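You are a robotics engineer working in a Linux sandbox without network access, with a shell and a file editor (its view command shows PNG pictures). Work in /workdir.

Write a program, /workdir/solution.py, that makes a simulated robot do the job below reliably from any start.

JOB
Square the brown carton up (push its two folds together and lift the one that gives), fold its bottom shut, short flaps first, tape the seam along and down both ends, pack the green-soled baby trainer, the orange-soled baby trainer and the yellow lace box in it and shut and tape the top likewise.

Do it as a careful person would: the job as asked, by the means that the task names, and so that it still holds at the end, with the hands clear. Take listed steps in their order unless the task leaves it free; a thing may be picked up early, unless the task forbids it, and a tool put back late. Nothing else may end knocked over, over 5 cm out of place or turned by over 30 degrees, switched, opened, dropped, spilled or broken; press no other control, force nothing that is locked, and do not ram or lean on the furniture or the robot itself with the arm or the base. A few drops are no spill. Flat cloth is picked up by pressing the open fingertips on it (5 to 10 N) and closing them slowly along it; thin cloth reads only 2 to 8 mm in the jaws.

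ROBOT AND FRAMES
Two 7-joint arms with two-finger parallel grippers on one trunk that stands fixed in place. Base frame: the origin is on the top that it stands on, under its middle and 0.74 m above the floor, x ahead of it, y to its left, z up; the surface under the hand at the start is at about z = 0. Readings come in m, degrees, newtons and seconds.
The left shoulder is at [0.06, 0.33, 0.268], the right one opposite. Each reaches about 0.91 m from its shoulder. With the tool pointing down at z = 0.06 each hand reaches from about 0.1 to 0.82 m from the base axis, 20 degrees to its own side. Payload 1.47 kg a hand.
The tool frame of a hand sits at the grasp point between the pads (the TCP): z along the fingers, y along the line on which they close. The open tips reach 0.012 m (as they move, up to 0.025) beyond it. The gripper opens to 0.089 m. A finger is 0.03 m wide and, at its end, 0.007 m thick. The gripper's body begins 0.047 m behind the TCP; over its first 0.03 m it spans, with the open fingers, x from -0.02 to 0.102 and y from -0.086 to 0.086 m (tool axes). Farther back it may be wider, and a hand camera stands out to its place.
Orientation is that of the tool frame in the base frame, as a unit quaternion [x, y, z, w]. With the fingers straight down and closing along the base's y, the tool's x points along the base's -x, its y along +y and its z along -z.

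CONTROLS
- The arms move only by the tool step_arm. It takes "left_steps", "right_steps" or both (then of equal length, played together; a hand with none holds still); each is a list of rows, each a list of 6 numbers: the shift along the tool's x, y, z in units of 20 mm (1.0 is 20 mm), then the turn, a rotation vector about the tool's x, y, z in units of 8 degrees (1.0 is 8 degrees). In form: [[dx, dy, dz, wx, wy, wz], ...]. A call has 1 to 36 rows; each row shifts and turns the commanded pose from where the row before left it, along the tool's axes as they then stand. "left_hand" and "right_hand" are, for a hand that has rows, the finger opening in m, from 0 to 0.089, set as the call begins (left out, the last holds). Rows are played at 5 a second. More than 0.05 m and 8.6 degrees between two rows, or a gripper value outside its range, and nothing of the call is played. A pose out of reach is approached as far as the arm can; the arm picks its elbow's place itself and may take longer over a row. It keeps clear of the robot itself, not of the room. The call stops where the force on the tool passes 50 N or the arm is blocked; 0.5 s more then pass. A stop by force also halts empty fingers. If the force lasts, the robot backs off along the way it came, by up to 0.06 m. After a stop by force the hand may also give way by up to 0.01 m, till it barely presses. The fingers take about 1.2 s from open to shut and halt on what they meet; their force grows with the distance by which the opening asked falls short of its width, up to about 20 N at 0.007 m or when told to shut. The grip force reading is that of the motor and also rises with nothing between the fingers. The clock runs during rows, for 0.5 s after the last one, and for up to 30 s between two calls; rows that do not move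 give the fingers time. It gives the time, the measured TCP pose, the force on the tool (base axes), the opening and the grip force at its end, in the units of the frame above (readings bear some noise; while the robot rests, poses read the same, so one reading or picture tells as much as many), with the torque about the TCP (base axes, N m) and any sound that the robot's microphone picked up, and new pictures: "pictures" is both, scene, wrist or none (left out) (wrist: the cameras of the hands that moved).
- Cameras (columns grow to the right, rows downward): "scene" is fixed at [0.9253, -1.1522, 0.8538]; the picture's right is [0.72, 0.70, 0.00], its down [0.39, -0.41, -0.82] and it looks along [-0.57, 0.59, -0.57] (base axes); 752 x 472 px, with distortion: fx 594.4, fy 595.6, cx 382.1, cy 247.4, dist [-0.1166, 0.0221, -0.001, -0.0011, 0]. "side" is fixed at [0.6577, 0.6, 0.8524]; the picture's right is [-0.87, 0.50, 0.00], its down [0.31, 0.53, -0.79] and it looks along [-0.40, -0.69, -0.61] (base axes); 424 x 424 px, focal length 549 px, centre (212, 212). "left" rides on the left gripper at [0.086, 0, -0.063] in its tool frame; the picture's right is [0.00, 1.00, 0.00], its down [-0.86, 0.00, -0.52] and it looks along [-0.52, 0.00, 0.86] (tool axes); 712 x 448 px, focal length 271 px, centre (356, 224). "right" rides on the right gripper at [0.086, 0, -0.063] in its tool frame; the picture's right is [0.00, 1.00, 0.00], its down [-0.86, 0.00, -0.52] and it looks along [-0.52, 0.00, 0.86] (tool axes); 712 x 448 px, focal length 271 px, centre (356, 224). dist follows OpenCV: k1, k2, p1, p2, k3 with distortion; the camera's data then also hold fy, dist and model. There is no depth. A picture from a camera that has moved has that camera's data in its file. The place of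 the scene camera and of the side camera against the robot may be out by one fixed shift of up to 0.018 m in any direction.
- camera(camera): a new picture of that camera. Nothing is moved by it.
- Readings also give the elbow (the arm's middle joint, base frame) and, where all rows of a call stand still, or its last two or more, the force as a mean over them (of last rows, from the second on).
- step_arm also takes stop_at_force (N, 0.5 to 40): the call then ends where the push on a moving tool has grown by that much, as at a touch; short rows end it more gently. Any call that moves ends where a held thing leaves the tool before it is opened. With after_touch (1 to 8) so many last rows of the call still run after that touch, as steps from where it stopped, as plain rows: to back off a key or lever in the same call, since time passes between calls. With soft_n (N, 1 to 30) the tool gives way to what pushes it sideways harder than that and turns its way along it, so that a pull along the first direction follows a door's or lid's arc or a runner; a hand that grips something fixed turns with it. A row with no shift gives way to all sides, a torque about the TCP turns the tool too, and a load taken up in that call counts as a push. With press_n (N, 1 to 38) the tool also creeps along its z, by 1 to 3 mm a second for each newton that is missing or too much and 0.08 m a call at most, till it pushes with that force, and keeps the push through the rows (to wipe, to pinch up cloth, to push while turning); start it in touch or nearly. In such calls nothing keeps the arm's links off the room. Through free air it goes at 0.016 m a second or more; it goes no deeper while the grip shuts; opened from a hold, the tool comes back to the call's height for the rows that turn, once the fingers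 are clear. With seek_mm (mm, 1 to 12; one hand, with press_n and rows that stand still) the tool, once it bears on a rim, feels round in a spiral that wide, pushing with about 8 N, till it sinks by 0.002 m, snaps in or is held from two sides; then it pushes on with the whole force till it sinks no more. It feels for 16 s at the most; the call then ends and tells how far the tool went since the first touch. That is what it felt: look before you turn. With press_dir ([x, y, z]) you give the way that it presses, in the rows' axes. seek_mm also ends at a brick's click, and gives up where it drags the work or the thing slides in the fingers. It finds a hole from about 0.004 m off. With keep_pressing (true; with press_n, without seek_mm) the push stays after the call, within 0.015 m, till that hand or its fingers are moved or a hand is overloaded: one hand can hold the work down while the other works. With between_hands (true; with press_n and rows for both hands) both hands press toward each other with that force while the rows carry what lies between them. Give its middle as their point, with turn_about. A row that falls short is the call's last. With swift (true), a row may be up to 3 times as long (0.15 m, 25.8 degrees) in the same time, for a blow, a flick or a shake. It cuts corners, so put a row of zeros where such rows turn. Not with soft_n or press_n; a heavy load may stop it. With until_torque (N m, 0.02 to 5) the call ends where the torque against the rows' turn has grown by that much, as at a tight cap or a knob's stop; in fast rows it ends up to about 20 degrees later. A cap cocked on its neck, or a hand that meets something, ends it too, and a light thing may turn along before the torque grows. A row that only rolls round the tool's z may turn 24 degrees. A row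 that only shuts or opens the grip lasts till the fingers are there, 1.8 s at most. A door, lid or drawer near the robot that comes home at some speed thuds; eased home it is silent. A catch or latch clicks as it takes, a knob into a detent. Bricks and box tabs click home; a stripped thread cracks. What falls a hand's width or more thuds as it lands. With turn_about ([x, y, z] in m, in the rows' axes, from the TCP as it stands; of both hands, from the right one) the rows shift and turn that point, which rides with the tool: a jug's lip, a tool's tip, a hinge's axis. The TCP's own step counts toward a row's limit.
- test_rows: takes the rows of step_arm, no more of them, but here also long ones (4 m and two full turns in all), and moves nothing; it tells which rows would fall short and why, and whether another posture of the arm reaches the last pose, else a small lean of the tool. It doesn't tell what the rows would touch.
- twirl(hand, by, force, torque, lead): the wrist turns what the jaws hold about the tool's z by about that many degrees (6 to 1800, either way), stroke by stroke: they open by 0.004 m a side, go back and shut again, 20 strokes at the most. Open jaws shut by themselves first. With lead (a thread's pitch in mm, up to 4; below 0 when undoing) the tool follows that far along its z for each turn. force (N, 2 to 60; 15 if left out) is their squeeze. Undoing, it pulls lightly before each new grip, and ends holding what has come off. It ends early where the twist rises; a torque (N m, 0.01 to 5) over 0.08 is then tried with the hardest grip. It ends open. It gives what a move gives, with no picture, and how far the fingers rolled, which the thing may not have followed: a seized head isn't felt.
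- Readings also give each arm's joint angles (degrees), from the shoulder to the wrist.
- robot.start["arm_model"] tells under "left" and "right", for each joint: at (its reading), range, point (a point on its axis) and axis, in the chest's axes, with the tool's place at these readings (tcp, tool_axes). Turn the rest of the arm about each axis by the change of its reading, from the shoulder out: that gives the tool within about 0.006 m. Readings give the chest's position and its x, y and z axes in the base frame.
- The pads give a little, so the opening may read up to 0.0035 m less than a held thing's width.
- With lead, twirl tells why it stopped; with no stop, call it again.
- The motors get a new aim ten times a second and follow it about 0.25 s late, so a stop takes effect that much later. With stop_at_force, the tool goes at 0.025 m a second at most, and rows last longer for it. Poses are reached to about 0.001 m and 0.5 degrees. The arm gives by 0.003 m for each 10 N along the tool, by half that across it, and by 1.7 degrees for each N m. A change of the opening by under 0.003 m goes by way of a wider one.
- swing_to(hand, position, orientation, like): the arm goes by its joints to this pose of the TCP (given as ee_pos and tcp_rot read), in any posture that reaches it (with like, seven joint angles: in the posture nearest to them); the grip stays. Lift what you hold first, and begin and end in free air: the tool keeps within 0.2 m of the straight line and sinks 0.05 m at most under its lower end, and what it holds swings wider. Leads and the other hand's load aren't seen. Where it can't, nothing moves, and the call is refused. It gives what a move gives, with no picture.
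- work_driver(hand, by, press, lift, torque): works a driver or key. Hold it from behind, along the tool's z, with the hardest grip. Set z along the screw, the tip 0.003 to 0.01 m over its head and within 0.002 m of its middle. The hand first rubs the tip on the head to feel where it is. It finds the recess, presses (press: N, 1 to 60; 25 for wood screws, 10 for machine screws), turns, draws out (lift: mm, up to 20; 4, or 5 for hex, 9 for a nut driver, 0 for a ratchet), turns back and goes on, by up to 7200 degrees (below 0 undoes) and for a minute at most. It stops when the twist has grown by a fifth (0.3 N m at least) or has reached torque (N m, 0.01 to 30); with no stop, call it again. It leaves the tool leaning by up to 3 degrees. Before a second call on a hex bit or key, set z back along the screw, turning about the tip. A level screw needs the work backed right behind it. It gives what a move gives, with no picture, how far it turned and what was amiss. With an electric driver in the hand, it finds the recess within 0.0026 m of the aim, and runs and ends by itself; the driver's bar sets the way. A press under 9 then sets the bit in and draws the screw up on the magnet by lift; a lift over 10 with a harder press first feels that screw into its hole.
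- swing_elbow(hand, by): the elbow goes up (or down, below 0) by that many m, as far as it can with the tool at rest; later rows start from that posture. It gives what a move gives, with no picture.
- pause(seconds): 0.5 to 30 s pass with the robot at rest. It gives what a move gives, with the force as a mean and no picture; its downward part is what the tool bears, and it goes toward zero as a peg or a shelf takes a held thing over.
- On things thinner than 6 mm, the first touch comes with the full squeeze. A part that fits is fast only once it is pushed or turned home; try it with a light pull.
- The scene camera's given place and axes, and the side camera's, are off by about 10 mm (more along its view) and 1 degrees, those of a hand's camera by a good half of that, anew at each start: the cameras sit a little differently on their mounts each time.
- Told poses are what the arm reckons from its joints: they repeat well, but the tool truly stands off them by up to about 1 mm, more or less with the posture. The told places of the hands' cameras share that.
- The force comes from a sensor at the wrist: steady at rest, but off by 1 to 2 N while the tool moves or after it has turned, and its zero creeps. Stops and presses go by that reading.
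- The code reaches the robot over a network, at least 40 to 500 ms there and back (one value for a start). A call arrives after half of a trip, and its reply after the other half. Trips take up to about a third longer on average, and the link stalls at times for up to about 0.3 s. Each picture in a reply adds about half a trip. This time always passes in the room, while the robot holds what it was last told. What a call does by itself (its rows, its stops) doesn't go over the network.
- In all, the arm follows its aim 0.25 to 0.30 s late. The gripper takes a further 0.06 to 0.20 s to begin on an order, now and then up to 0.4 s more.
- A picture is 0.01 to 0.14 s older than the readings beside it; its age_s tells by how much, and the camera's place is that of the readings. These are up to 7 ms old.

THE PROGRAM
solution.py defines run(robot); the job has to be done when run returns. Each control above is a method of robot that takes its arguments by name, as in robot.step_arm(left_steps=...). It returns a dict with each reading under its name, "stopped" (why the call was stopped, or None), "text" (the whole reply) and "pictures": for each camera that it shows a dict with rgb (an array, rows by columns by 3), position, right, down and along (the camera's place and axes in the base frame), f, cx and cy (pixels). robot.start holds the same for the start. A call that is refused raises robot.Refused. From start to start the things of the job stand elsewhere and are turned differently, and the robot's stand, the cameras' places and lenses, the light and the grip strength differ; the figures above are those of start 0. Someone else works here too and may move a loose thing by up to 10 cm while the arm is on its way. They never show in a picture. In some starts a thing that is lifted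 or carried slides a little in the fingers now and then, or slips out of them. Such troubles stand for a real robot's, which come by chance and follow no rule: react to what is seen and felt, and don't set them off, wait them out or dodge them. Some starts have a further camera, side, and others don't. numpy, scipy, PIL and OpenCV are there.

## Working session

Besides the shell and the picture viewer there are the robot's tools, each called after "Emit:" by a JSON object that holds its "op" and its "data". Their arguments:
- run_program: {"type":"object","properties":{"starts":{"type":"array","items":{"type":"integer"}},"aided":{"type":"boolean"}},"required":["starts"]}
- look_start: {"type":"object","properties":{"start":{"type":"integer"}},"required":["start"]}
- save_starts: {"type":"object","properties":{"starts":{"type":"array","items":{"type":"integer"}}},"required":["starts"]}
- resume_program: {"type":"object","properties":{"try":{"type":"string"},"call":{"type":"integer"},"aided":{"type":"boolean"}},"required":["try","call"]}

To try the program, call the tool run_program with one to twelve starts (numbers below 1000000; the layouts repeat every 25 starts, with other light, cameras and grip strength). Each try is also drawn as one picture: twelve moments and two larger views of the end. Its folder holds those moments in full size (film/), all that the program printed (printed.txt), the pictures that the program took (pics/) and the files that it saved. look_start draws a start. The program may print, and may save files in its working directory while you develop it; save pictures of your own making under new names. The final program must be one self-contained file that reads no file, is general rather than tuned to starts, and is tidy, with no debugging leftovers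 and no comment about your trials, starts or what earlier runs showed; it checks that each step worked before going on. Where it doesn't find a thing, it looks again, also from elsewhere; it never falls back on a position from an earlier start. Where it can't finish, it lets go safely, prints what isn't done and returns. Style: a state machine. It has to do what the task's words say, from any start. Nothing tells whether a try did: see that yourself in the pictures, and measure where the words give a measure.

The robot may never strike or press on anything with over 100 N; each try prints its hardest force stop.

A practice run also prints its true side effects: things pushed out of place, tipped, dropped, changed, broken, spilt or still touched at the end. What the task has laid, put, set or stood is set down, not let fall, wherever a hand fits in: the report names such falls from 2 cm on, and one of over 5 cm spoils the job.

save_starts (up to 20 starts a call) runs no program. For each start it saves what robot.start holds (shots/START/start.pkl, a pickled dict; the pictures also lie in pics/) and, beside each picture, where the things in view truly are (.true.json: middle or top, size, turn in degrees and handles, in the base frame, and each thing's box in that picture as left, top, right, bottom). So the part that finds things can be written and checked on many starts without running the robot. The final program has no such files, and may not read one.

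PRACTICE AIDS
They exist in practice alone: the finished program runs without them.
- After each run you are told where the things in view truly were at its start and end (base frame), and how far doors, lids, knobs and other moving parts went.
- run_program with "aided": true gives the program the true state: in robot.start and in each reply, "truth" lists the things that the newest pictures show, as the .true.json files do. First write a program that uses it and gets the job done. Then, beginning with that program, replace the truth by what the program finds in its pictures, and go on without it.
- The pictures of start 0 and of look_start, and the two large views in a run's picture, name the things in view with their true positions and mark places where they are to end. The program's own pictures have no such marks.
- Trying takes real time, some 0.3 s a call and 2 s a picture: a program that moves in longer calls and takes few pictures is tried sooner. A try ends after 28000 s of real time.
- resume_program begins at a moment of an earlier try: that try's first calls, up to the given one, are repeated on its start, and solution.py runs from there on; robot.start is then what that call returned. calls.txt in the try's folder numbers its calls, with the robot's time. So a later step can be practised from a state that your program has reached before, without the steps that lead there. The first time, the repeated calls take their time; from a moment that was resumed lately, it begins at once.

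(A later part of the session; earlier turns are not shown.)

```bash
cd /workdir && cat src/d1_sight.py; cat dev/judge.py dev/hook.py
```

```text
# ---------------------------------------------------------------- pictures

# Ranges of hue, saturation and brightness, once the bare table is made a grey of brightness 1.
COLOURS = {'card': ((14, 46), (0.23, 1), (0.12, 9)), 'yellow': ((41, 64), (0.36, 1), (0.35, 9)),
           'red': ((-18, 14), (0.36, 1), (0.25, 9)), 'orange': ((10, 38), (0.48, 1), (0.25, 9)),
           'green': ((70, 150), (0.22, 1), (0.25, 9)), 'black': ((-180, 180), (0, 0.4), (0, 0.5)),
           'pale': ((-180, 180), (0, 0.25), (0.6, 9)), 'grey': ((-180, 180), (0, 0.2), (0.48, 1.32))}
PLAIN_GREY = np.full(3, 160.0)
SPHERE = np.array([p / norm(p) for p in corners([(-1, 0, 1)] * 3) if p.any()])


class View:
    """One picture from a hand's camera, sorted into colours."""

    def __init__(self, hand, picture, balls, mount, grey):
        self.hand, self.rgb, self.focal = hand, picture['rgb'], picture['f']
        self.centre = np.array([picture['cx'], picture['cy']]) - 0.5
        self.told = shift(picture['position'])
        self.told[:3, :3] = np.column_stack([picture[axis] for axis in ('right', 'down', 'along')])
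        self.adjust(mount, grey)
        hidden = np.zeros(self.rgb.shape[:2], np.uint8)
        for points in balls[:, None, :3] + (balls[:, 3, None, None] + 0.006) * SPHERE:
            if apply(self.back, points)[:, 2].min() > 0.01:
                cv2.fillConvexPoly(hidden, cv2.convexHull(self.pixels(points).astype(np.int32)), 1)
        self.clear = hidden == 0

    def adjust(self, mount, grey):
        """Takes on how the camera truly sits on its mount, and the colour in which it shows the table."""
        self.pose = self.told @ mount
        self.back = inv(self.pose)
        self.hsv = cv2.cvtColor(cv2.GaussianBlur((self.rgb / grey).astype(np.float32), (0, 0), 0.7), cv2.COLOR_RGB2HSV)
        self.hsv[..., 0] = wrap(self.hsv[..., 0])

    def pixels(self, points):
        seen = apply(self.back, points)
        return self.centre + self.focal * seen[..., :2] / np.maximum(seen[..., 2:], 1e-3)

    def rays(self, pixels):
        rays = np.c_[(pixels - self.centre) / self.focal, np.ones(len(pixels))]
        return rays / norm(rays, axis=1, keepdims=True)

    def read(self, image, points):
        return map_coordinates(image, self.pixels(points).T[::-1], np.float64, order=1).T

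    def sees(self, points):
        return self.read(self.clear, points) > 0.99

    def mask(self, colour):
        if colour.startswith('not '):
            return ~self.mask(colour[4:])
        return cv2.inRange(self.hsv, *np.array(COLOURS[colour], float).T) > 0

    def edge_distance(self, colour):
        """For each pixel how far it lies outside the patches of a colour; below 0 inside.

        What a patch encloses belongs to it, unless it is pale as the table is.
        """
        patches = cv2.morphologyEx((self.mask(colour) & self.clear).astype(np.uint8), cv2.MORPH_CLOSE, np.ones((3, 3)))
        outlines = cv2.findContours(patches, cv2.RETR_LIST if colour == 'pale' else cv2.RETR_EXTERNAL, cv2.CHAIN_APPROX_SIMPLE)[0]
        filled = cv2.drawContours(0 * patches, [c for c in outlines if cv2.contourArea(c) > 40], -1, 1, -1)
        outside, inside = (cv2.distanceTransform(m, cv2.DIST_L2, cv2.DIST_MASK_PRECISE) for m in (1 - filled, filled | ~self.clear))
        return cv2.GaussianBlur(np.clip(outside - inside + filled - 0.5, -50, 50), (0, 0), 1)

    def outline(self, parts):
        """Points along the visible outline of some convex parts, as weights on the parts' corners."""
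        points = np.vstack(parts)
        pixels, unit = self.pixels(points).astype(np.float32), np.eye(len(points))
        indices = np.split(np.arange(len(points)), np.cumsum([len(part) for part in parts])[:-1])
        rings = [k[cv2.convexHull(pixels[k], returnPoints=False).ravel()] for k in indices]
        weights = []
        for ring in rings:
            for i, j in zip(ring, np.roll(ring, 1)):
                count = int(np.clip(norm(pixels[i] - pixels[j]) / 5, 1, 40))
                for share in (np.arange(count) + 0.5) / count:
                    weight = share * unit[i] + (1 - share) * unit[j]
                    if all(cv2.pointPolygonTest(pixels[other], weight @ pixels, True) < 0.5 for other in rings if other is not ring):
                        weights.append(weight)
        weights = np.reshape(weights, (-1, len(points)))
        return weights[self.sees(weights @ points)]


def share_of(views, colour, points):
    """For each point the share of the views seeing it that show the colour there; NaN if none sees it."""
    seen = np.array([view.sees(points) for view in views])
    shown = np.array([view.read(view.mask(colour), points) for view in views])
    return (shown * seen).sum(0) / np.where(seen.any(0), seen.sum(0), np.nan)


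def search(views, marks, area, yaws):
    """The pose on the table at which the marks, pairs of a colour and points, match the views best."""
    cell = 0.005
    margin = int(max(norm(points[:, :2], axis=1).max() for _, points in marks) / cell) + 2
    xs, ys = (np.arange(low - margin * cell, high + margin * cell, cell) for low, high in area)
    size = len(xs) - 2 * margin, len(ys) - 2 * margin
    scores = np.ones((len(yaws), *size))
    for colour, points in marks:
        shares = share_of(views, colour, np.stack(np.meshgrid(xs, ys, points[0, 2], indexing='ij'), -1)[:, :, 0])
        shares = cv2.GaussianBlur(np.nan_to_num(shares, nan=0.8 if colour.startswith('not') else 0.2), (0, 0), 0.7)
        for k, yaw in enumerate(yaws):
            offsets = np.round(apply(turn(Z, yaw), points)[:, :2] / cell).astype(int) + margin
            scores[k] *= np.mean([shares[i:i + size[0], j:j + size[1]] for i, j in offsets], 0)
    k, i, j = np.unravel_index(scores.argmax(), scores.shape)
    return on_table(xs[i + margin], ys[j + margin], yaws[k]), scores.max() ** (1 / len(marks))


def fit_outline(views, looks, start):
    """Moves and shapes a thing till the outlines of its parts run round the patches of their colours.

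    Returns the share of the outlines that does, the thing's pose and the further values of its shape.
    """
    spreads = np.array([0.02, 0.02, 10, *looks.spreads])
    edges = {(view, colour): view.edge_distance(colour) for view in views for colour in looks.parts()}

    def parts_at(values):
        T = start @ on_table(*(values * spreads)[:3])
        return {colour: [apply(T, part) for part in parts] for colour, parts in looks.parts(*(values * spreads)[3:]).items()}

    def misses(values, outlines):
        parts = parts_at(values)
        return np.concatenate([view.read(edge, outlines[view, colour] @ np.vstack(parts[colour])) for (view, colour), edge in edges.items()])

    values = np.zeros(len(spreads))
    for tolerance in (6, 3, 1.5, 1):
        outlines = {(view, colour): view.outline(parts_at(values)[colour]) for view, colour in edges}
        values = least_squares(lambda values: np.r_[misses(values, outlines), values], values, loss='cauchy',
                               f_scale=tolerance, xtol=1e-3, max_nfev=25).x
    left, values = misses(values, outlines), values * spreads
    return np.count_nonzero(np.abs(left) < 3) / max(len(left), 20), start @ on_table(*values[:3]), values[3:]


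def crossing(view_a, rays_a, view_b, rays_b, mounts):
    """Where pairs of rays from two views meet, by how many pixels they miss, and the sine of their angle."""
    A, B = view_a.told @ mounts[view_a.hand], view_b.told @ mounts[view_b.hand]
    a, b, base = rays_a @ A[:3, :3].T, rays_b @ B[:3, :3].T, B[:3, 3] - A[:3, 3]
    normal = np.cross(a, b)
    sine = norm(normal, axis=1) + 1e-9
    depth = (np.cross(base, b) * normal).sum(1) / sine ** 2
    return A[:3, 3] + depth[:, None] * a, view_a.focal * (normal @ base) / sine / np.clip(depth, 0.01, 0.6), sine


def match_features(views):
    """For each two views the rays to the features that both show."""
    found = []
    for view in views:
        keys, descriptors = cv2.SIFT_create(contrastThreshold=0.015).detectAndCompute(view.rgb, view.clear.astype(np.uint8))
        if len(keys) > 2:
            found.append((view, view.rays(np.array([key.pt for key in keys]) - 0.25), descriptors))
    pairs = []
    for (view_a, rays_a, seen_a), (view_b, rays_b, seen_b) in itertools.combinations(found, 2):
        matches = [m for m, n in cv2.BFMatcher().knnMatch(seen_a, seen_b, 2) if m.distance < 0.8 * n.distance]
        a, b = rays_a[[m.queryIdx for m in matches]], rays_b[[m.trainIdx for m in matches]]
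        _, miss, sine = crossing(view_a, a, view_b, b, dict.fromkeys(HANDS, BASE))
        good = (np.abs(miss) < 14) & (sine > 0.12)
        pairs.append((view_a, a[good], view_b, b[good]))
    return pairs


def calibrate(pairs):
    """How each camera must be off its told place for the rays to the same features to meet."""
    def mounts(values):
        return {hand: shift(v[:3] * 0.005) @ turn(v[3:], 0.5) for hand, v in zip(HANDS, values.reshape(2, 6))}

    values = np.zeros(12)
    for tolerance in (3, 1, 0.5):
        values = least_squares(lambda v: np.concatenate([crossing(*pair, mounts(v))[1] for pair in pairs] + [0.3 * v]),
                               values, loss='cauchy', f_scale=tolerance, xtol=1e-3).x
    return mounts(values)


def table_grey(views):
    pixels = np.vstack([cv2.blur(view.rgb, (5, 5))[view.clear][::7] for view in views]) + 1.0
    grey = PLAIN_GREY
    for tint in (1.4, 1.12, 1.08):
        ratios = pixels / grey
        grey = np.median(pixels[(ratios.max(1) < tint * ratios.min(1)) & (ratios.min(1) > 0.55)], axis=0)
    return grey


def find_leaflet(pairs, mounts):
    """The leaflet's pose, from the features that lie in a plane leaning as its face does; None if too few do."""
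    points = np.vstack([p[(np.abs(miss) < 1) & (sine > 0.2)] for p, miss, sine in (crossing(*pair, mounts) for pair in pairs)])
    points = points[Block(BASE, (-0.5, 0.65), (-0.9, 0.45), (0.02, 0.28)).distance(points) < 0]
    face, heading = points[:0], 0
    for yaw in range(0, 360, 2):
        depths = points @ (turn(Z, yaw) @ turn(Y, LEAFLET_LEAN))[:3, 0]
        for near in np.abs(depths - depths[::5, None]) < 0.005:
            if near.sum() > len(face):
                face, heading = points[near], yaw
    if len(face) < 25:
        return None
    x, y, z = apply(turn(Z, -heading), face).T
    slope, offset = np.polyfit(y, x - z * sin(LEAFLET_LEAN) / cos(LEAFLET_LEAN), 1)
    middles = np.arange(y.min(), y.max(), 0.002)
    covered = (np.abs(y - middles[:, None]) < LEAFLET_WIDTH / 2).sum(1)
    middle = middles[covered >= covered.max() - 1].mean()
    return turn(Z, heading) @ on_table(offset + slope * middle, middle, -np.degrees(slope))


def locate(views, looks, area, yaws, guesses=()):
    """Where a thing is: (how well it fits, pose, further values of its shape)."""
    found, score = search(views, looks.marks, area, yaws)
    fits = [fit_outline(views, looks, start) for start in ([found, *guesses] if score > 0.45 else guesses)]
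    return max(fits, key=lambda fit: fit[0], default=(0, None, None))


def facing_sheet(views, sheet):
    """The flat carton's outline is the same either way round, but the slots between its upper flaps are not."""
    def slot_brightness(T):
        lines = [apply(T, corners(((-0.11, -0.09, -0.07, 0.07, 0.09, 0.11), [LENGTH / 2 - WIDTH + off], [0.01])))
                 for off in np.arange(-0.008, 0.009, 0.001)]
        return min(np.concatenate([view.read(view.hsv[..., 2], line)[view.sees(line)] for view in views] + [[1]]).mean() for line in lines)

    return min(sheet, sheet @ on_table(0, -WIDTH, 180), key=slot_brightness)
TRUE_NAME = {GREEN: 'green-soled baby trainer', ORANGE: 'orange-soled baby trainer', LACES: 'yellow lace box', GUN: 'red tape gun', CARTON: 'brown carton', LEAFLET: 'leaflet'}
def true_place(name, shape='flat'):
    t = SPY.truth[TRUE_NAME[name]]; T = on_table(*t['centre'][:2], t['yaw'])
    if name == CARTON and shape not in (FLAT, LYING):
        a = np.array(t['centre']); b = np.array(SPY.truth['brown carton back wall']['centre']); c = (a + b) / 2
        d = np.array(SPY.truth['brown carton left wall']['centre']) - SPY.truth['brown carton right wall']['centre']
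        return on_table(c[0], c[1], np.degrees(np.arctan2(d[1], d[0])) - 90) @ shift(-0.0355 * (shape == ON_SIDE), 0, 0)
    if name in (GREEN, ORANGE, CARTON): return T @ turn(Z, 90)
    if name == LEAFLET: return T @ turn(Z, 90) @ shift(-0.0965, 0, 0)
    return T
def verr(name, T, stance=FLAT):
    try: E = inv(true_place(name, stance)) @ T
    except KeyError: return 0, 0, 0
    return E[0, 3] * 1000, E[1, 3] * 1000, wrap(yaw_of(E), 180 if name == LACES else 360)
_search, _locate, _find, _survey, _inc = search, locate, Eyes.find, Eyes.survey, Eyes.in_carton
def search(*a):
    global LAST_SEARCH; LAST_SEARCH = _search(*a); return LAST_SEARCH
def locate(*a):
    global LAST_FIT; LAST_FIT = _locate(*a); return LAST_FIT
def keep(tag, views, **more):
    import zlib
    pickle.dump(dict(views=[dict(hand=v.hand, n=v.n, clear=np.packbits(v.clear)) for v in views], mounts=JOB.eyes.mounts, greys=JOB.eyes.greys, truth=SPY.truth, stance=JOB.eyes.stance, flaps=JOB.eyes.flaps, places=dict(JOB.eyes.places), state=JOB.state, **more), open(f'see_{SPY.n:04d}_{tag[:5].strip()}.pkl', 'wb'))
_view = Eyes.view; PICS = 0
def view(self, hand):
    global PICS, LAST_VIEW; LAST_VIEW = v = _view(self, hand); PICS += 1; v.n = PICS; return v
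def find(self, name, views, area, yaws):
    keep(name, views, name=name, area=area, yaws=yaws)
    ok = _find(self, name, views, area, yaws); e = verr(name, self.places[name], self.stance) if ok else (0, 0, 0)
    odd = not ok or LAST_FIT[0] < .6 or norm(np.subtract(e[:2], (2, -5) if name == GUN else 0)) > 4.5 and SPY.truth or abs(e[2]) > 3
    log('    SEE' if odd else '    see', name[:6], self.stance if name == CARTON else '', *([fmt(self.places[name][:2, 3], 1000), f'{yaw_of(self.places[name]):.0f}'] if ok else ['NO']), f's{LAST_SEARCH[1]:.2f} q{LAST_FIT[0]:.2f} e', fmt(e), fmt(LAST_FIT[2] * ([57] + [1] * 4)[:len(LAST_FIT[2])]) if ok else '', SPY.brief() if name == CARTON and VERBOSE > 1 else '')
    return ok
def survey(self, names):
    try: return _survey(self, names)
    finally: log('    see leaflet', fmt(verr(LEAFLET, self.places[LEAFLET])) if LEAFLET in self.places else None)
def in_carton(self, name, hand):
    ok = _inc(self, name, hand); keep('i' + name, [LAST_VIEW], name=name); t = SPY.truth.get(TRUE_NAME[name], {})
    log('    see' if ok else '    SEE', 'inside', name[:6], ok, f's{LAST_SEARCH[1]:.2f}', fmt(apply(inv(self.places[CARTON]), t.get('centre', (0, 0, 0))), 1000), t.get('tilt')); return ok or LENIENT
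LENIENT = False
Eyes.view, Eyes.find, Eyes.survey, Eyes.in_carton = view, find, survey, in_carton


_fit = fit_outline
def fit_outline(*a):
    global LAST_OUT; LAST_OUT = _fit(*a); return LAST_OUT
_still, _inh = Eyes.lies_still, Eyes.in_hand
def lies_still(self, name, hand):
    ok = _still(self, name, hand); keep('s' + name, [LAST_VIEW], name=name); e = verr(name, self.places[name]); truly = norm(e[:2]) < 12; d = gap(LAST_OUT[1], self.places[name])
    log('    see' if ok and truly else '    SEE', 'still', name[:6], ok, f'q{LAST_OUT[0]:.2f} d{d[0] * 1000:.0f} a{d[1]:.0f} e', fmt(e)); return truly if LENIENT and SPY.truth else ok
def in_hand(self, name, hand, hold):
    h = _inh(self, name, hand, hold); T = self.rig.pose(hand) @ inv(hold if h is None else h); t = SPY.fresh.get(TRUE_NAME[name]); keep('h' + name, [LAST_VIEW], name=name, T=T, hold=hold if h is None else h)
    e = apply(inv(T), t['centre']) - (-.002, .005, .029) if t else np.zeros(3); D = GUN_HOLD @ inv(hold if h is None else h)
    log('    HELD' if norm(e) > .006 or h is None else '    held', f'q{LAST_OUT[0]:.2f} pivot {rotation_vector(D)[1]:.1f} roller', fmt(apply(D, GUN_ROLLER) - GUN_ROLLER, 1000), 'e', fmt(e, 1000), f'w{self.rig.width(hand) * 1000:.1f}'); return h
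Eyes.lies_still, Eyes.in_hand = lies_still, in_hand
_check = Job.check_hold
def check_hold(self):
    tag = traceback.extract_stack()[-2].name; name, hand, hold = self.held
    if tag != 'take_hold' and name != GUN and SPY.truth and 'NoView' not in globals():
        self.eyes.view(hand); t = SPY.fresh.get(TRUE_NAME[name]); e = apply(hold @ inv(self.rig.pose(hand)), t['centre']) - (0, 0, EXTENT[name][2][1] / 2) if t else np.ones(3)
        log('    HELD' if norm(e) > .008 else '    held', name[:5], tag, fmt(e, 1000), f'w{self.rig.width(hand) * 1000:.1f}')
    _check(self)
Job.check_hold = check_hold
_roll = Job.roll_on
def roll_on(self, hand, way, normal, push, *a):
    rec = []; take = self.rig.take_in
    def t(rep): take(rep); rec.append((self.rig.force(hand) @ normal, ''.join(l for l in rep['text'].split('\n') if l.startswith('heard'))))
    self.rig.take_in = t
    try: return _roll(self, hand, way, normal, push, *a)
    finally:
        del self.rig.take_in; log('    roll', self.eyes.stance[:3], self.state[5:10], push, f'skew {self.eyes.skew:.1f}:', *[f'{f - rec[0][0]:.1f}' + '*' * h.count('rip') + 'S' * h.count('snap') for f, h in rec[1:]])
Job.roll_on = roll_on


# ======== dev only
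import builtins, pickle, base64, time, traceback, json
np.set_printoptions(precision=3, suppress=True, linewidth=220)
def log(*a):
    with open('log.txt', 'a') as f: builtins.print(*a, file=f)
def fmt(v, k=1, n=0): return ','.join(f'{x * k:.{n}f}' for x in v)
class Spy:
    def __init__(s, robot):
        s.r = robot; s.start = robot.start; s.Refused = robot.Refused; s.truth = {}; s.fresh = {}; s.t = robot.start['time']; s.n = 0; s.note(robot.start)
        global SPY; SPY = s
    def note(s, rep):
        s.t = rep.get('time', s.t)
        if rep.get('truth'):
            s.fresh = {t['name']: t for t in rep['truth']}; s.truth.update(s.fresh)
    def brief(s):
        o = [f"{''.join(w[0] for w in n.split()[2:])}={t['now']:.0f}" for n, t in s.fresh.items() if 'now' in t and abs(t['now']) > 2.5 and n not in ('brown carton right wall', 'brown carton back wall')]
        c = s.fresh.get('brown carton')
        return ' '.join(sorted(o)) + (f" C {fmt(c['centre'], 1000)} y{c['yaw']:.0f} t{c['tilt']}" if c else '')
    def __getattr__(s, name):
        def call(**a):
            try: rep = getattr(s.r, name)(**a)
            except s.Refused as e:
                log(f'  {s.t:.0f} REFUSED {name} {e}')
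                if name == 'swing_to':
                    h = a['hand']; Q = np.linspace(JOB.rig.joints(h), a['like'], 5); c = (*JOB.rig.clearance(h, Q), JOB.rig.spacing(h, Q))
                    log('     ', h, fmt(Q[0]), '->', fmt(Q[-1]), 'own', fmt(c[0], 1000), 'room', fmt(c[1], 1000), 'mut', fmt(c[2], 1000), 'z', fmt(JOB.rig.arms[h].frames(Q)[1][:, 7, 2], 1000))
                raise
            s.note(rep); s.n += 1
            if name == 'test_rows' and 'short' in rep['text']: log(f'  {s.n} TEST', rep['text'][:300])
            if name in ('step_arm', 'swing_to'):
                hs = [a['hand']] if name == 'swing_to' else [h for h in HANDS if h + '_steps' in a]
                odd = [l[:260] for l in rep['text'].split('\n') if 'heard' in l or 'reach' in l] + (['touch' if 'as was asked' in rep['stopped'] else rep['stopped'][:130]] if rep['stopped'] else [])
                if name == 'swing_to':
                    off = np.abs(np.array(rep[hs[0] + '_joint angles']) - a['like']).max()
                    if off > 12: odd.append(f'off {fmt(a["like"])} got {fmt(rep[hs[0] + "_joint angles"])} from {fmt(JOB.rig.joints(hs[0]))}')
                if odd or (VERBOSE and name == 'step_arm'):
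                    log(f'  {s.n}', name[:2], *[f"{h[0]} {fmt(rep[h + '_ee_pos'], 1000)} F {fmt(rep[h + '_ft_force'])} w{rep[h + '_width'] * 1000:.0f} |" for h in hs], s.brief() if VERBOSE > 1 else '', *odd)
            return rep
        return call
_plan = Rig.plan
def tell(rig, ways, touching, c, tr, tag=''):
    log(f'    plan {tag} {c:.1f}', *([] if tr is None else [f"mut {ball_gap(*rig.balls(LEFT, tr[LEFT]), *rig.balls(RIGHT, tr[RIGHT])).min() * 1000:.0f}"] + [f"| {h[0]} {fmt(tr[h][0])} o/r {fmt([d.min() for d in rig.clearance(h, tr[h], touching)], 1000)} lim {rig.arms[h].spare_travel(tr[h]).min():.0f}" for h in ways]))
def plan(self, ways, touching=(), *a, **k):
    c, tr = _plan(self, ways, touching, *a, **k); st = traceback.extract_stack()
    if c > PLAN_LIMIT * len(ways) and st[-2].name == 'ready': tell(self, ways, touching, c, tr, st[-3 - (st[-3].name == 'ready_alone')].name)
    return c, tr
Rig.plan = plan; PLAN_LIMIT = 3
VERBOSE = 1
MEMORY = None; STOP_AT = None; MAX_STEPS = 60
_step = Job.step
def step(self):
    global MAX_STEPS
    MAX_STEPS -= 1
    mem = dict(job={k: v for k, v in vars(self).items() if k not in ('rig', 'eyes')}, eyes={k: v for k, v in vars(self.eyes).items() if k not in ('rig', 'views')},
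               rig={k: getattr(self.rig, k) for k in ('aim', 'load')}, obstacles={n: [(b.frame, b.half) for b in g] for n, g in self.rig.obstacles.items() if n not in ('mast', 'fence')}, truth=SPY.truth, n=SPY.n, reply={k: v for k, v in self.rig.reply.items() if k != 'pictures'})
    pickle.dump(mem, open(f'mem_{SPY.n:04d}_{self.state}.pkl', 'wb'))
    log(f'== {self.state} t={SPY.t:.0f} call {SPY.n}')
    if self.state == STOP_AT or MAX_STEPS < 0: return 'done'
    try: return _step(self)
    except Trouble as e: log('EXC', [f.name for f in traceback.extract_tb(e.__traceback__)[2:]], e); raise
Job.step = step
def run(robot):
    global JOB
    JOB = job = Job(Spy(robot))
    if MEMORY:
        import zlib
        m = pickle.loads(zlib.decompress(base64.b64decode(MEMORY))); vars(job).update(m['job']); vars(job.eyes).update(m['eyes']); vars(job.rig).update(m['rig']); SPY.truth = {**m['truth'], **SPY.truth}; SPY.n = m.get('n', 0)
        job.rig.obstacles.update({n: [Block(f, *np.c_[-h, h]) for f, h in g] for n, g in m['obstacles'].items()})
    try: main(job)
    except Exception as e: log('EXC', repr(e), [(f.name, f.line[:60]) for f in traceback.extract_tb(e.__traceback__)[5:]])
def main(job):
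    job.state = START_AT or job.state; job.run()
START_AT = None
```

```bash
cd /workdir && cat lg snd res | head -60; ls runs | tail -15; grep -n "== take_gun" -A48 runs/060_start11/log.txt | cut -c1-200 | head -75
```

```text
#!/bin/bash
# logs: [R=run] [S="2 8"] [N=] [W=] ./lg [regex]   (default regex: oddities)
cd /workdir; n=${R:-$(ls runs | tail -1 | cut -c1-3)}
if [ -n "$S" ]; then ds=$(for s in $S; do ls -d runs/${n}_start$s; done); else ds=$(ls -d runs/${n}*); fi
for d in $ds; do echo "# $d"; grep -E "${1:-EXC|SEE|HELD|TEST|off |REF|reach|force|block|thud|left the}" $d/log.txt | cut -c1-${W:-190} | ${H:-tail} -${N:-30}; done
#!/usr/bin/env python3
# sounds per taping state
import sys,glob,re,os
n=os.environ.get('R') or sorted(os.listdir('/workdir/runs'))[-1][:3]
for d in sorted(glob.glob(f'/workdir/runs/{n}*')):
    o='';st=''
    for l in open(d+'/log.txt'):
        if l.startswith('=='):
            st=l.split()[1]
            if st.startswith('tape_'): o+=(' || ' if 'first' in st else ' | ')
        m=re.search(r'heard: ([a-z, ]*)',l)
        if m: o+=''.join(dict(rip='.',snap='S',thud='T').get(w.strip().split(' ')[0],'?') for w in m[1].split(','))
    print(d.split('_')[-1],o)
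#!/usr/bin/env python3
# ./res RUN STATE [k] -> writes dev/mem.py, prints the call number
import sys, glob, base64, zlib
d = glob.glob(f'/workdir/runs/{sys.argv[1]}*')[0]; fs = sorted(glob.glob(f'{d}/mem_*_{sys.argv[2]}.pkl')); f = fs[int(sys.argv[3]) if len(sys.argv) > 3 else 0]
print(d.split('/')[-1], 'call', int(f.split('mem_')[1][:4]))
open('/workdir/dev/mem.py', 'w').write(f'MEMORY = {base64.b64encode(zlib.compress(open(f, "rb").read()))!r}\n')
059_start2
059_start22
059_start4
059_start6
059_start8
060_start10
060_start11
060_start13
060_start19
060_start2
060_start21
060_start22
060_start4
060_start6
060_start8
133:== take_gun t=392 call 204
134-  208 st l 255,100,369 F 0,-0,0 w88 | r 255,-170,369 F -0,-0,0 w88 | 
135-    see carton inverted 272,-33 3 s0.87 q0.79 e 2,-1,0 -2,0,-2,0,0 
136-  211 st r 255,-170,369 F -1,-0,0 w54 | 
137-    SEE tape g  137,-575 -2 s0.93 q0.94 e -3,-6,-1  
138-  218 st r 24,-584,30 F -1,-0,1 w54 | 
139-  219 st r 24,-584,30 F -1,-0,1 w22 | 
140-  220 st r 317,-593,351 F -1,0,-3 w22 | 
141-    held q0.85 pivot 3.1 roller 7,0,-20 e -1,1,2 w22.1
142-== hold_flaps t=425 call 221
143-  222 st l 309,352,358 F 0,-0,0 w0 | 
144-    plan hold_flaps 6.1 mut 42 | l 59,-37,11,141,24,60,-50 o/r 86,26 lim 28 | r -94,33,131,89,9,123,40 o/r 68,49 lim 18
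145-  230 st l 120,-35,220 F 0,-0,0 w0 | 
146-  231 st r 274,62,517 F -0,0,-4 w22 | 
147-  232 st l 278,-96,260 F 0,0,-0 w0 | 
148-  233 st r 271,109,392 F -0,-0,-4 w22 | 
149-  234 st l 277,-96,261 F 1,-0,0 w89 | 
150-  235 st l 278,-98,190 F 1,-0,11 w90 | 
151-  236 st l 278,-98,188 F 2,-1,11 w90 | 
152-  237 st l 278,-98,186 F 2,-0,10 w91 | 
153-  238 st l 278,-99,184 F 0,1,14 w91 | 
154-  239 st l 278,-99,184 F 0,1,16 w91 | 
155-  240 st l 279,-99,184 F -1,3,20 w91 | 
156-  241 st l 279,-100,184 F 0,5,24 w91 | 
157-  242 st l 279,-100,184 F -0,6,28 w91 | 
158-    held q0.92 pivot 2.9 roller 8,0,-20 e -1,-1,2 w22.1
159-== tape_first_end t=465 call 243
160-  244 st r 271,114,376 F -0,0,-4 w22 | 
161-  245 st r 272,106,376 F -0,0,-4 w22 | 
162-  246 st r 272,99,376 F -0,2,-4 w22 | 
163-  247 st r 273,95,377 F -0,3,-4 w22 | 
164-  248 st r 273,93,376 F -0,4,-4 w22 | 
165-  249 st r 273,91,377 F -1,4,-4 w22 | 
166-  250 st r 273,90,391 F -1,4,-4 w22 |  heard: rip
167-  251 st r 273,90,407 F -1,5,-4 w22 | 
168-  252 st r 273,90,421 F -1,5,-5 w22 |  heard: rip
169-  253 st r 271,110,420 F -0,-0,-4 w22 | 
170-    roll inv first 4.2 skew -1.6: 0.0 1.6 2.6 3.2 3.8 3.9* 4.3 4.6* -0.4
171-  254 st r 271,114,376 F -1,0,-4 w22 |  heard: snap
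172-  255 st r 271,105,376 F -0,0,-4 w22 | 
173-  256 st r 272,98,376 F -1,2,-4 w22 | 
174-  257 st r 273,92,377 F -1,4,-4 w22 | 
175-  258 st r 273,90,377 F -1,5,-4 w22 | 
176-  259 st r 273,89,377 F -0,5,-4 w22 | 
177-  260 st r 274,88,377 F -1,5,-4 w22 | 
178-  261 st r 273,87,392 F -0,5,-5 w22 |  heard: rip
179-  262 st r 273,86,406 F -1,6,-5 w22 | 
180-  263 st r 273,87,422 F -1,5,-4 w22 |  heard: rip
181-  264 st r 272,109,420 F -0,0,-4 w22 | 
--
387:== take_gun t=966 call 509
388-  513 st l 255,100,369 F 0,0,0 w89 | r 255,-170,370 F 0,0,0 w89 | 
389-    see carton upright 281,-37 3 s0.95 q0.93 e 1,-1,0 3,-0,10,0,-0 
390-  516 st r 255,-170,370 F 0,0,0 w55 | 
391-    see tape g  125,-576 -2 s0.95 q0.97 e -2,-6,-0  
392-  522 st r 13,-584,30 F -1,-0,1 w55 | 
393-  523 st r 13,-584,30 F -1,0,1 w22 | 
394-  524 st r 305,-594,351 F 0,0,-4 w22 | 
395-    held q0.88 pivot 2.2 roller 6,0,-13 e -2,0,2 w22.1
396-== hold_flaps t=998 call 525
397-  526 st l 309,352,358 F 0,0,0 w0 | 
398-    plan hold_flaps 22.0 mut 46 | l 49,-38,19,141,30,63,-55 o/r 75,23 lim 27 | r -10,-19,12,103,24,124,0 o/r 92,-6 lim 54
399-  530 st l 120,-34,220 F 0,-0,0 w0 | 
400-  531 st r 280,58,440 F 1,1,-3 w22 | 
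401-  532 st l 286,-100,186 F 0,-0,0 w0 | 
402-  533 st r 277,106,314 F 0,1,-4 w22 | 
403-  534 st l 286,-100,185 F 0,-0,0 w89 | 
404-  535 st l 286,-102,114 F 2,-1,10 w90 | 
405-  536 st l 287,-102,112 F 2,-1,12 w90 | 
406-  537 st l 287,-102,111 F -0,4,17 w90 | 
407-  538 st l 287,-103,111 F -2,6,23 w90 | 
408-  539 st l 287,-103,111 F -3,7,28 w90 | 
409-    held q0.90 pivot 2.3 roller 6,0,-14 e -3,-1,2 w22.1
410-== tape_first_end t=1029 call 540
411-  541 st r 276,110,299 F -0,1,-4 w22 | 
```

```bash
cd /workdir && sed -n 182,250p runs/060_start11/log.txt | cut -c1-150
```

```text
    roll inv first 5.2 skew -1.6: -0.0 1.9 3.6 4.5 4.7 4.8 4.7* 5.3 4.7* -0.1
  265 st r 271,113,376 F -0,0,-4 w22 |  heard: snap
  266 st r 272,106,376 F -0,0,-4 w22 | 
  267 st r 272,96,376 F -0,2,-4 w22 | 
  268 st r 273,90,377 F -1,4,-4 w22 | 
  269 st r 272,87,377 F -0,5,-4 w22 | 
  270 st r 272,85,377 F -1,6,-4 w22 | 
  271 st r 273,84,392 F -1,6,-4 w22 |  heard: rip
  272 st r 273,85,407 F -0,6,-4 w22 | 
  273 st r 272,83,422 F -1,6,-4 w22 |  heard: rip
  274 st r 271,108,420 F -0,0,-4 w22 | 
    roll inv first 6.2 skew -1.6: -0.1 2.2 4.4 5.1 5.8 5.8* 5.4 6.0* -0.1
    held q0.94 pivot 3.8 roller 4,0,-20 e 3,1,-1 w22.1
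  276 st r 268,97,452 F -1,0,-4 w22 | 
  277 st r 268,89,452 F 0,0,-4 w22 | 
  278 st r 268,90,445 F 1,-0,-4 w22 | 
  279 st r 268,90,442 F 0,0,-4 w22 | 
  280 st r 268,90,442 F 0,1,3 w22 |  heard: rip
  281 st r 271,65,442 F 4,4,2 w22 |  heard: rip
  282 st r 270,64,454 F 2,0,-5 w22 | 
    roll inv first 7 skew -1.6: 0.5 -0.5 6.6* 5.6* -0.8
== tape_seam t=531 call 282
  283 st l 276,-97,204 F 0,-1,0 w89 |  stopped in row 3 (left hand): the held thing left the tool; the commanded pose is now the measured one
  284 st l 277,-95,225 F 0,-0,-0 w89 | 
  285 st l 277,-95,224 F 1,-0,0 w0 | 
  286 st l 119,-34,218 F 1,-0,0 w0 | 
  287 st r 271,63,453 F -0,0,-4 w22 | 
  288 st r 271,64,445 F -0,0,-4 w22 | 
  289 st r 271,64,443 F -0,-0,-4 w22 | 
  290 st r 271,64,442 F -0,0,3 w22 | 
  291 st r 272,33,442 F -0,1,3 w22 | 
  292 st r 275,-7,442 F -1,1,4 w22 | 
  293 st r 277,-48,442 F -0,1,4 w22 | 
  294 st r 281,-90,440 F -0,1,3 w22 |  heard: snap
  295 st r 284,-131,438 F -1,1,3 w22 | 
  296 st r 286,-172,435 F -1,0,2 w22 | 
  297 st r 289,-213,430 F -0,-1,3 w22 | 
  298 st r 288,-212,444 F -1,0,-4 w22 | 
    roll inv seam 7 skew -1.6: -0.2 -0.2 6.7 7.2 7.8 7.4 6.9S 6.7 5.9 6.6 -0.4
  299 st r 302,-401,302 F -1,-0,-4 w22 | 
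    held q0.70 pivot -3.5 roller 10,0,-2 e -2,-0,4 w22.1
== tape_last_end t=573 call 300
  301 st l 278,-60,213 F 0,-0,0 w0 | 
  302 st l 278,-60,214 F 1,-0,0 w89 | 
  303 st l 278,-61,184 F -0,0,5 w89 | 
  304 st l 279,-61,184 F -0,1,7 w89 | 
  305 st l 279,-61,184 F 0,3,11 w89 | 
  306 st l 279,-62,183 F -1,4,14 w89 | 
  307 st l 279,-62,183 F -0,4,18 w89 | 
  308 st r 311,-407,269 F -1,-0,-4 w22 | 
  309 st r 310,-400,270 F -1,-0,-4 w22 | 
  310 st r 310,-396,268 F -0,-0,-4 w22 | 
  311 st r 309,-393,268 F -1,-0,-4 w22 | 
  312 st r 309,-390,269 F -0,-3,-4 w22 | 
  313 st r 309,-389,269 F -0,-4,-4 w22 |  heard: rip
  314 st r 310,-389,254 F -1,-4,-4 w22 |  heard: rip
  315 st r 310,-389,240 F -1,-5,-4 w22 |  heard: rip
  316 st r 310,-389,226 F -0,-4,-4 w22 | 
  317 st r 310,-405,226 F -1,-0,-4 w22 | 
    roll inv last_ 4.5 skew -1.6: 0.2 0.1 0.3 2.5 4.4* 4.3* 5.1* 4.4 0.0
  318 st r 322,-489,264 F -1,0,-4 w22 |  heard: snap
  319 st l 278,-60,304 F 1,-0,0 w89 | 
== put_gun_back t=606 call 319
    HELD q0.81 pivot -0.8 roller 16,-0,-11 e -9,-0,6 w22.4
  327 st r 35,-584,129 F -1,0,0 w22 | 
  328 st r 9,-583,44 F -2,-0,0 w22 | 
  329 st r 9,-583,44 F -1,-0,0 w55 | 
  330 st r 9,-583,134 F -1,-0,0 w55 | 
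    see tape g  126,-576 -2 s0.94 q0.98 e -1,-6,-0  
```

```bash
cd /workdir && R=060 N=100 ./lg "roll " | cut -c1-150
```

```text
# runs/060_start10
    roll inv first 4.2 skew -2.2: 0.4 0.6 2.5 3.8 3.6 3.5 4.1* -0.3
    roll inv first 5.2 skew -2.2: -0.2 0.1 2.3 2.2 2.3 2.3
    roll inv first 4.2 skew 0.3: 0.3 2.2 3.5 3.8 3.9 3.8 4.6* 0.3
    roll inv first 5.2 skew 0.3: -0.2 2.6 3.5 4.5 4.9 5.2* 4.7 5.3* -0.1
    roll inv first 6.2 skew 0.3: 0.0 2.8 4.3 5.2 5.2 5.6 5.5* 5.8 5.3* -0.4
    roll inv first 7 skew 0.3: 0.0 0.1 5.5* 6.8 6.9* -0.1
    roll inv seam 7 skew 0.3: 0.4 1.0 6.9* 7.5* 7.5* 7.5** 6.9* 5.0** 6.3* 5.6* -0.2
    roll inv last_ 4.5 skew 0.3: 0.0 0.4 0.1 0.1 0.2 0.1 0.3 0.3 2.2
# runs/060_start11
    roll inv first 4.2 skew -1.6: 0.0 1.6 2.6 3.2 3.8 3.9* 4.3 4.6* -0.4
    roll inv first 5.2 skew -1.6: -0.0 1.9 3.6 4.5 4.7 4.8 4.7* 5.3 4.7* -0.1
    roll inv first 6.2 skew -1.6: -0.1 2.2 4.4 5.1 5.8 5.8* 5.4 6.0* -0.1
    roll inv first 7 skew -1.6: 0.5 -0.5 6.6* 5.6* -0.8
    roll inv seam 7 skew -1.6: -0.2 -0.2 6.7 7.2 7.8 7.4 6.9S 6.7 5.9 6.6 -0.4
    roll inv last_ 4.5 skew -1.6: 0.2 0.1 0.3 2.5 4.4* 4.3* 5.1* 4.4 0.0
    roll upr first 4.2 skew 3.0: -0.0 2.3 3.2 3.4 4.2* 3.9*S 3.8 4.2* 0.1
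    roll upr first 7 skew 3.0: -0.3 5.9* 6.6 7.4* -0.2
    roll upr seam 7 skew 3.0: 0.2 4.3* 6.7 7.4* 7.3* 7.3** 6.9* 6.9* 4.1** 6.6* -0.3
    roll upr last_ 4.5 skew 3.0: 0.2 0.2 0.3 0.6 1.5 4.4 4.1* 4.6* 4.1*S 0.3
# runs/060_start13
    roll inv first 4.2 skew -0.9: 0.2 1.9 2.2 3.3 4.1 4.1 3.8 4.2* 0.3
    roll inv first 5.2 skew -0.9: 0.3 0.5 3.6 4.2 4.7 4.9* 4.8* 5.0* 0.3
    roll inv first 7 skew -0.9: 0.0 2.3 7.1* 7.6* -1.2
    roll inv seam 7 skew -0.9: 0.2 1.1 6.9* 7.8* 7.9* 7.9** 4.3* 6.7* 6.3** 5.8* 0.0
    roll inv last_ 4.5 skew -0.9: 3.7 3.6 4.2* 3.8 4.6* 4.8 -0.1
    roll upr first 4.2 skew 3.9: 0.0 1.6 3.2 3.8 3.7* 3.7* 3.7* -0.1
    roll upr first 7 skew 3.9: 0.2 3.8* 6.7 7.2* 0.1
    roll upr seam 7 skew 3.9: -0.2 6.4 7.4** 6.9* 7.1** 7.4* 6.5* 6.1** 5.2* -0.4
    roll upr last_ 4.5 skew 3.9: 3.9* 3.9 5.1 4.3 4.0**S 4.4* -0.2
# runs/060_start19
    roll inv first 4.2 skew -2.5: -0.1 1.4 2.3 3.4 3.7 3.7 4.1 3.9* 4.3 3.8* -0.1
    roll inv first 5.2 skew -2.5: 0.2 1.0 3.4 4.4 4.5 5.0 4.6* 4.9 4.6* 0.2
    roll inv first 6.2 skew -2.5: -0.2 1.6 3.5 4.5 4.4 5.0 4.9 5.0 5.1 5.3
    roll inv first 4.2 skew -0.3: 0.3 1.8 2.1 3.1 3.7 3.8 4.2* 3.9 3.9* 0.2
    roll inv first 5.2 skew -0.3: 0.1 0.9 3.5 4.2 4.7 4.6* 5.0 4.7* 0.1
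    roll inv first 6.2 skew -0.3: 0.4 1.2 3.8 4.8 5.1 5.2 5.1 5.3 5.4 5.3 5.5 5.5 5.6 5.3* 5.6 5.3* 1.8
    roll inv first 7 skew -0.3: 0.0 2.2 6.6* 7.3* -0.2
    roll inv seam 7 skew -0.3: -0.3 4.8 6.6 7.0** 7.2* 7.1** 6.8* 6.2* 6.4** 6.3* -0.5
    roll inv last_ 4.5 skew -0.3: 0.3 1.5 4.2* 4.0* 4.5* 4.9 -0.1
    roll upr first 4.2 skew 1.2: -0.0 2.0 2.6 3.4 3.9 3.8**S 4.2* 3.8* 0.1
    roll upr first 7 skew 1.2: 0.2 2.1* 6.9 7.0* 0.2
    roll upr seam 7 skew 1.2: -0.4 3.1 6.4 8.7** 7.1* 6.9** 6.9* 6.5* 6.5** 6.4* -0.4
    roll upr last_ 4.5 skew 1.2: 2.5 3.8* 4.3 4.5 5.0**S 4.8* -0.2
# runs/060_start2
    roll inv first 4.2 skew -0.6: -0.0 1.8 2.2 3.4 3.8 4.3* 3.9 4.0* -0.0
    roll inv first 5.2 skew -0.6: 0.5 1.5 3.4 4.0 4.6 4.8 4.5* 5.0* 5.1* 0.7
    roll inv first 7 skew -0.6: 0.2 5.4* 5.9 7.1 6.8* -1.4
    roll inv seam 7 skew -0.6: 0.0 2.2 6.4* 6.9* 8.7* 6.7** 6.7* 6.4* 6.6** 6.1* -0.6
    roll inv last_ 4.5 skew -0.6: 0.4 -0.0 4.5* 4.1 4.2* 4.1 -0.1
    roll upr first 4.2 skew 1.3: 0.1 2.2 2.9 3.6 3.5 4.1* 3.8*S 3.8* 4.3* 0.3
    roll upr first 7 skew 1.3: -0.4 5.9* 6.3 6.4 8.7* -6.4
    roll upr seam 7 skew 1.3: 0.2 4.3 6.7 7.2** 7.3* 7.3** 7.0* 7.0* 6.3** 6.6* -0.6
    roll upr last_ 4.5 skew 1.3: 0.1 0.3 -0.1 3.5 4.2* 4.3 4.9**S 5.2* 0.0
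# runs/060_start21
    roll inv first 4.2 skew -0.9: -0.0 1.3 2.5 3.4 3.8 4.1* 3.9 3.9* -0.2
    roll inv first 5.2 skew -0.9: 0.1 1.5 3.6 4.2 4.5 4.8 4.5* 4.6 4.7* 0.1
    roll inv first 6.2 skew -0.9: -0.1 2.2 4.0 4.7 4.9 4.9 5.0 5.0 5.2 5.3 5.3 5.3
# runs/060_start22
    roll inv first 4.2 skew -0.2: 0.3 1.8 2.6 3.3 3.9 3.8 4.0* 4.0* 0.5
    roll inv first 5.2 skew -0.2: 0.3 1.0 3.0 4.6 4.6 4.7 4.8* 5.1 5.1* 0.1
    roll inv first 6.2 skew -0.2: -0.1 1.6 4.0 5.0 5.1 5.6 5.7* 5.6 5.6* -0.4
    roll inv first 7 skew -0.2: 0.3 4.3* 7.0 7.5* 0.2
    roll inv seam 7 skew -0.2: -0.2 0.4 6.4 8.5** 7.3* 7.7** 7.1* 8.7* 5.2** 5.6* 1.2
    roll inv last_ 4.5 skew -0.2: 0.2 0.1 0.2 0.1 2.7 3.5 4.3 4.8 4.3 4.5 0.2
    roll upr first 4.2 skew 2.3: 0.1 1.6 2.8 3.5 4.0* 3.9*S 4.2 4.2* -0.3
    roll upr first 7 skew 2.3: -0.1 0.5 6.5* 7.0* -7.5
    roll upr seam 7 skew 2.3: 0.0 2.8* 6.6 7.1* 9.2* 7.3** 7.6* 6.1** 7.6* 7.5* 0.5
    roll upr last_ 4.5 skew 2.3: -0.3 -0.2 0.2 -0.2 0.2 4.4* 4.3* 3.5 5.1**S -0.2
# runs/060_start4
    roll inv first 4.2 skew -2.8: -0.2 -0.4
# runs/060_start6
    roll inv first 4.2 skew -2.9: 0.0 0.1
    roll inv first 4.2 skew 1.4: 0.1 1.7 2.6 3.2 3.5 3.8 4.2* 3.7 5.0* -0.3
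    roll inv first 5.2 skew 1.4: 0.1 1.7 3.9 4.8 4.5* 4.7* 5.2* 0.3
    roll inv first 7 skew 1.4: -0.1 3.6 6.5* 6.7* -0.1
    roll inv seam 7 skew 1.4: 0.2 2.3 6.7 8.1** 7.6* 7.7** 4.8* 6.9* 6.3** 6.7* 0.2
    roll inv last_ 4.5 skew 1.4: 0.2 0.1 -0.0 0.1 -0.1 0.1 0.0 0.1
# runs/060_start8
```

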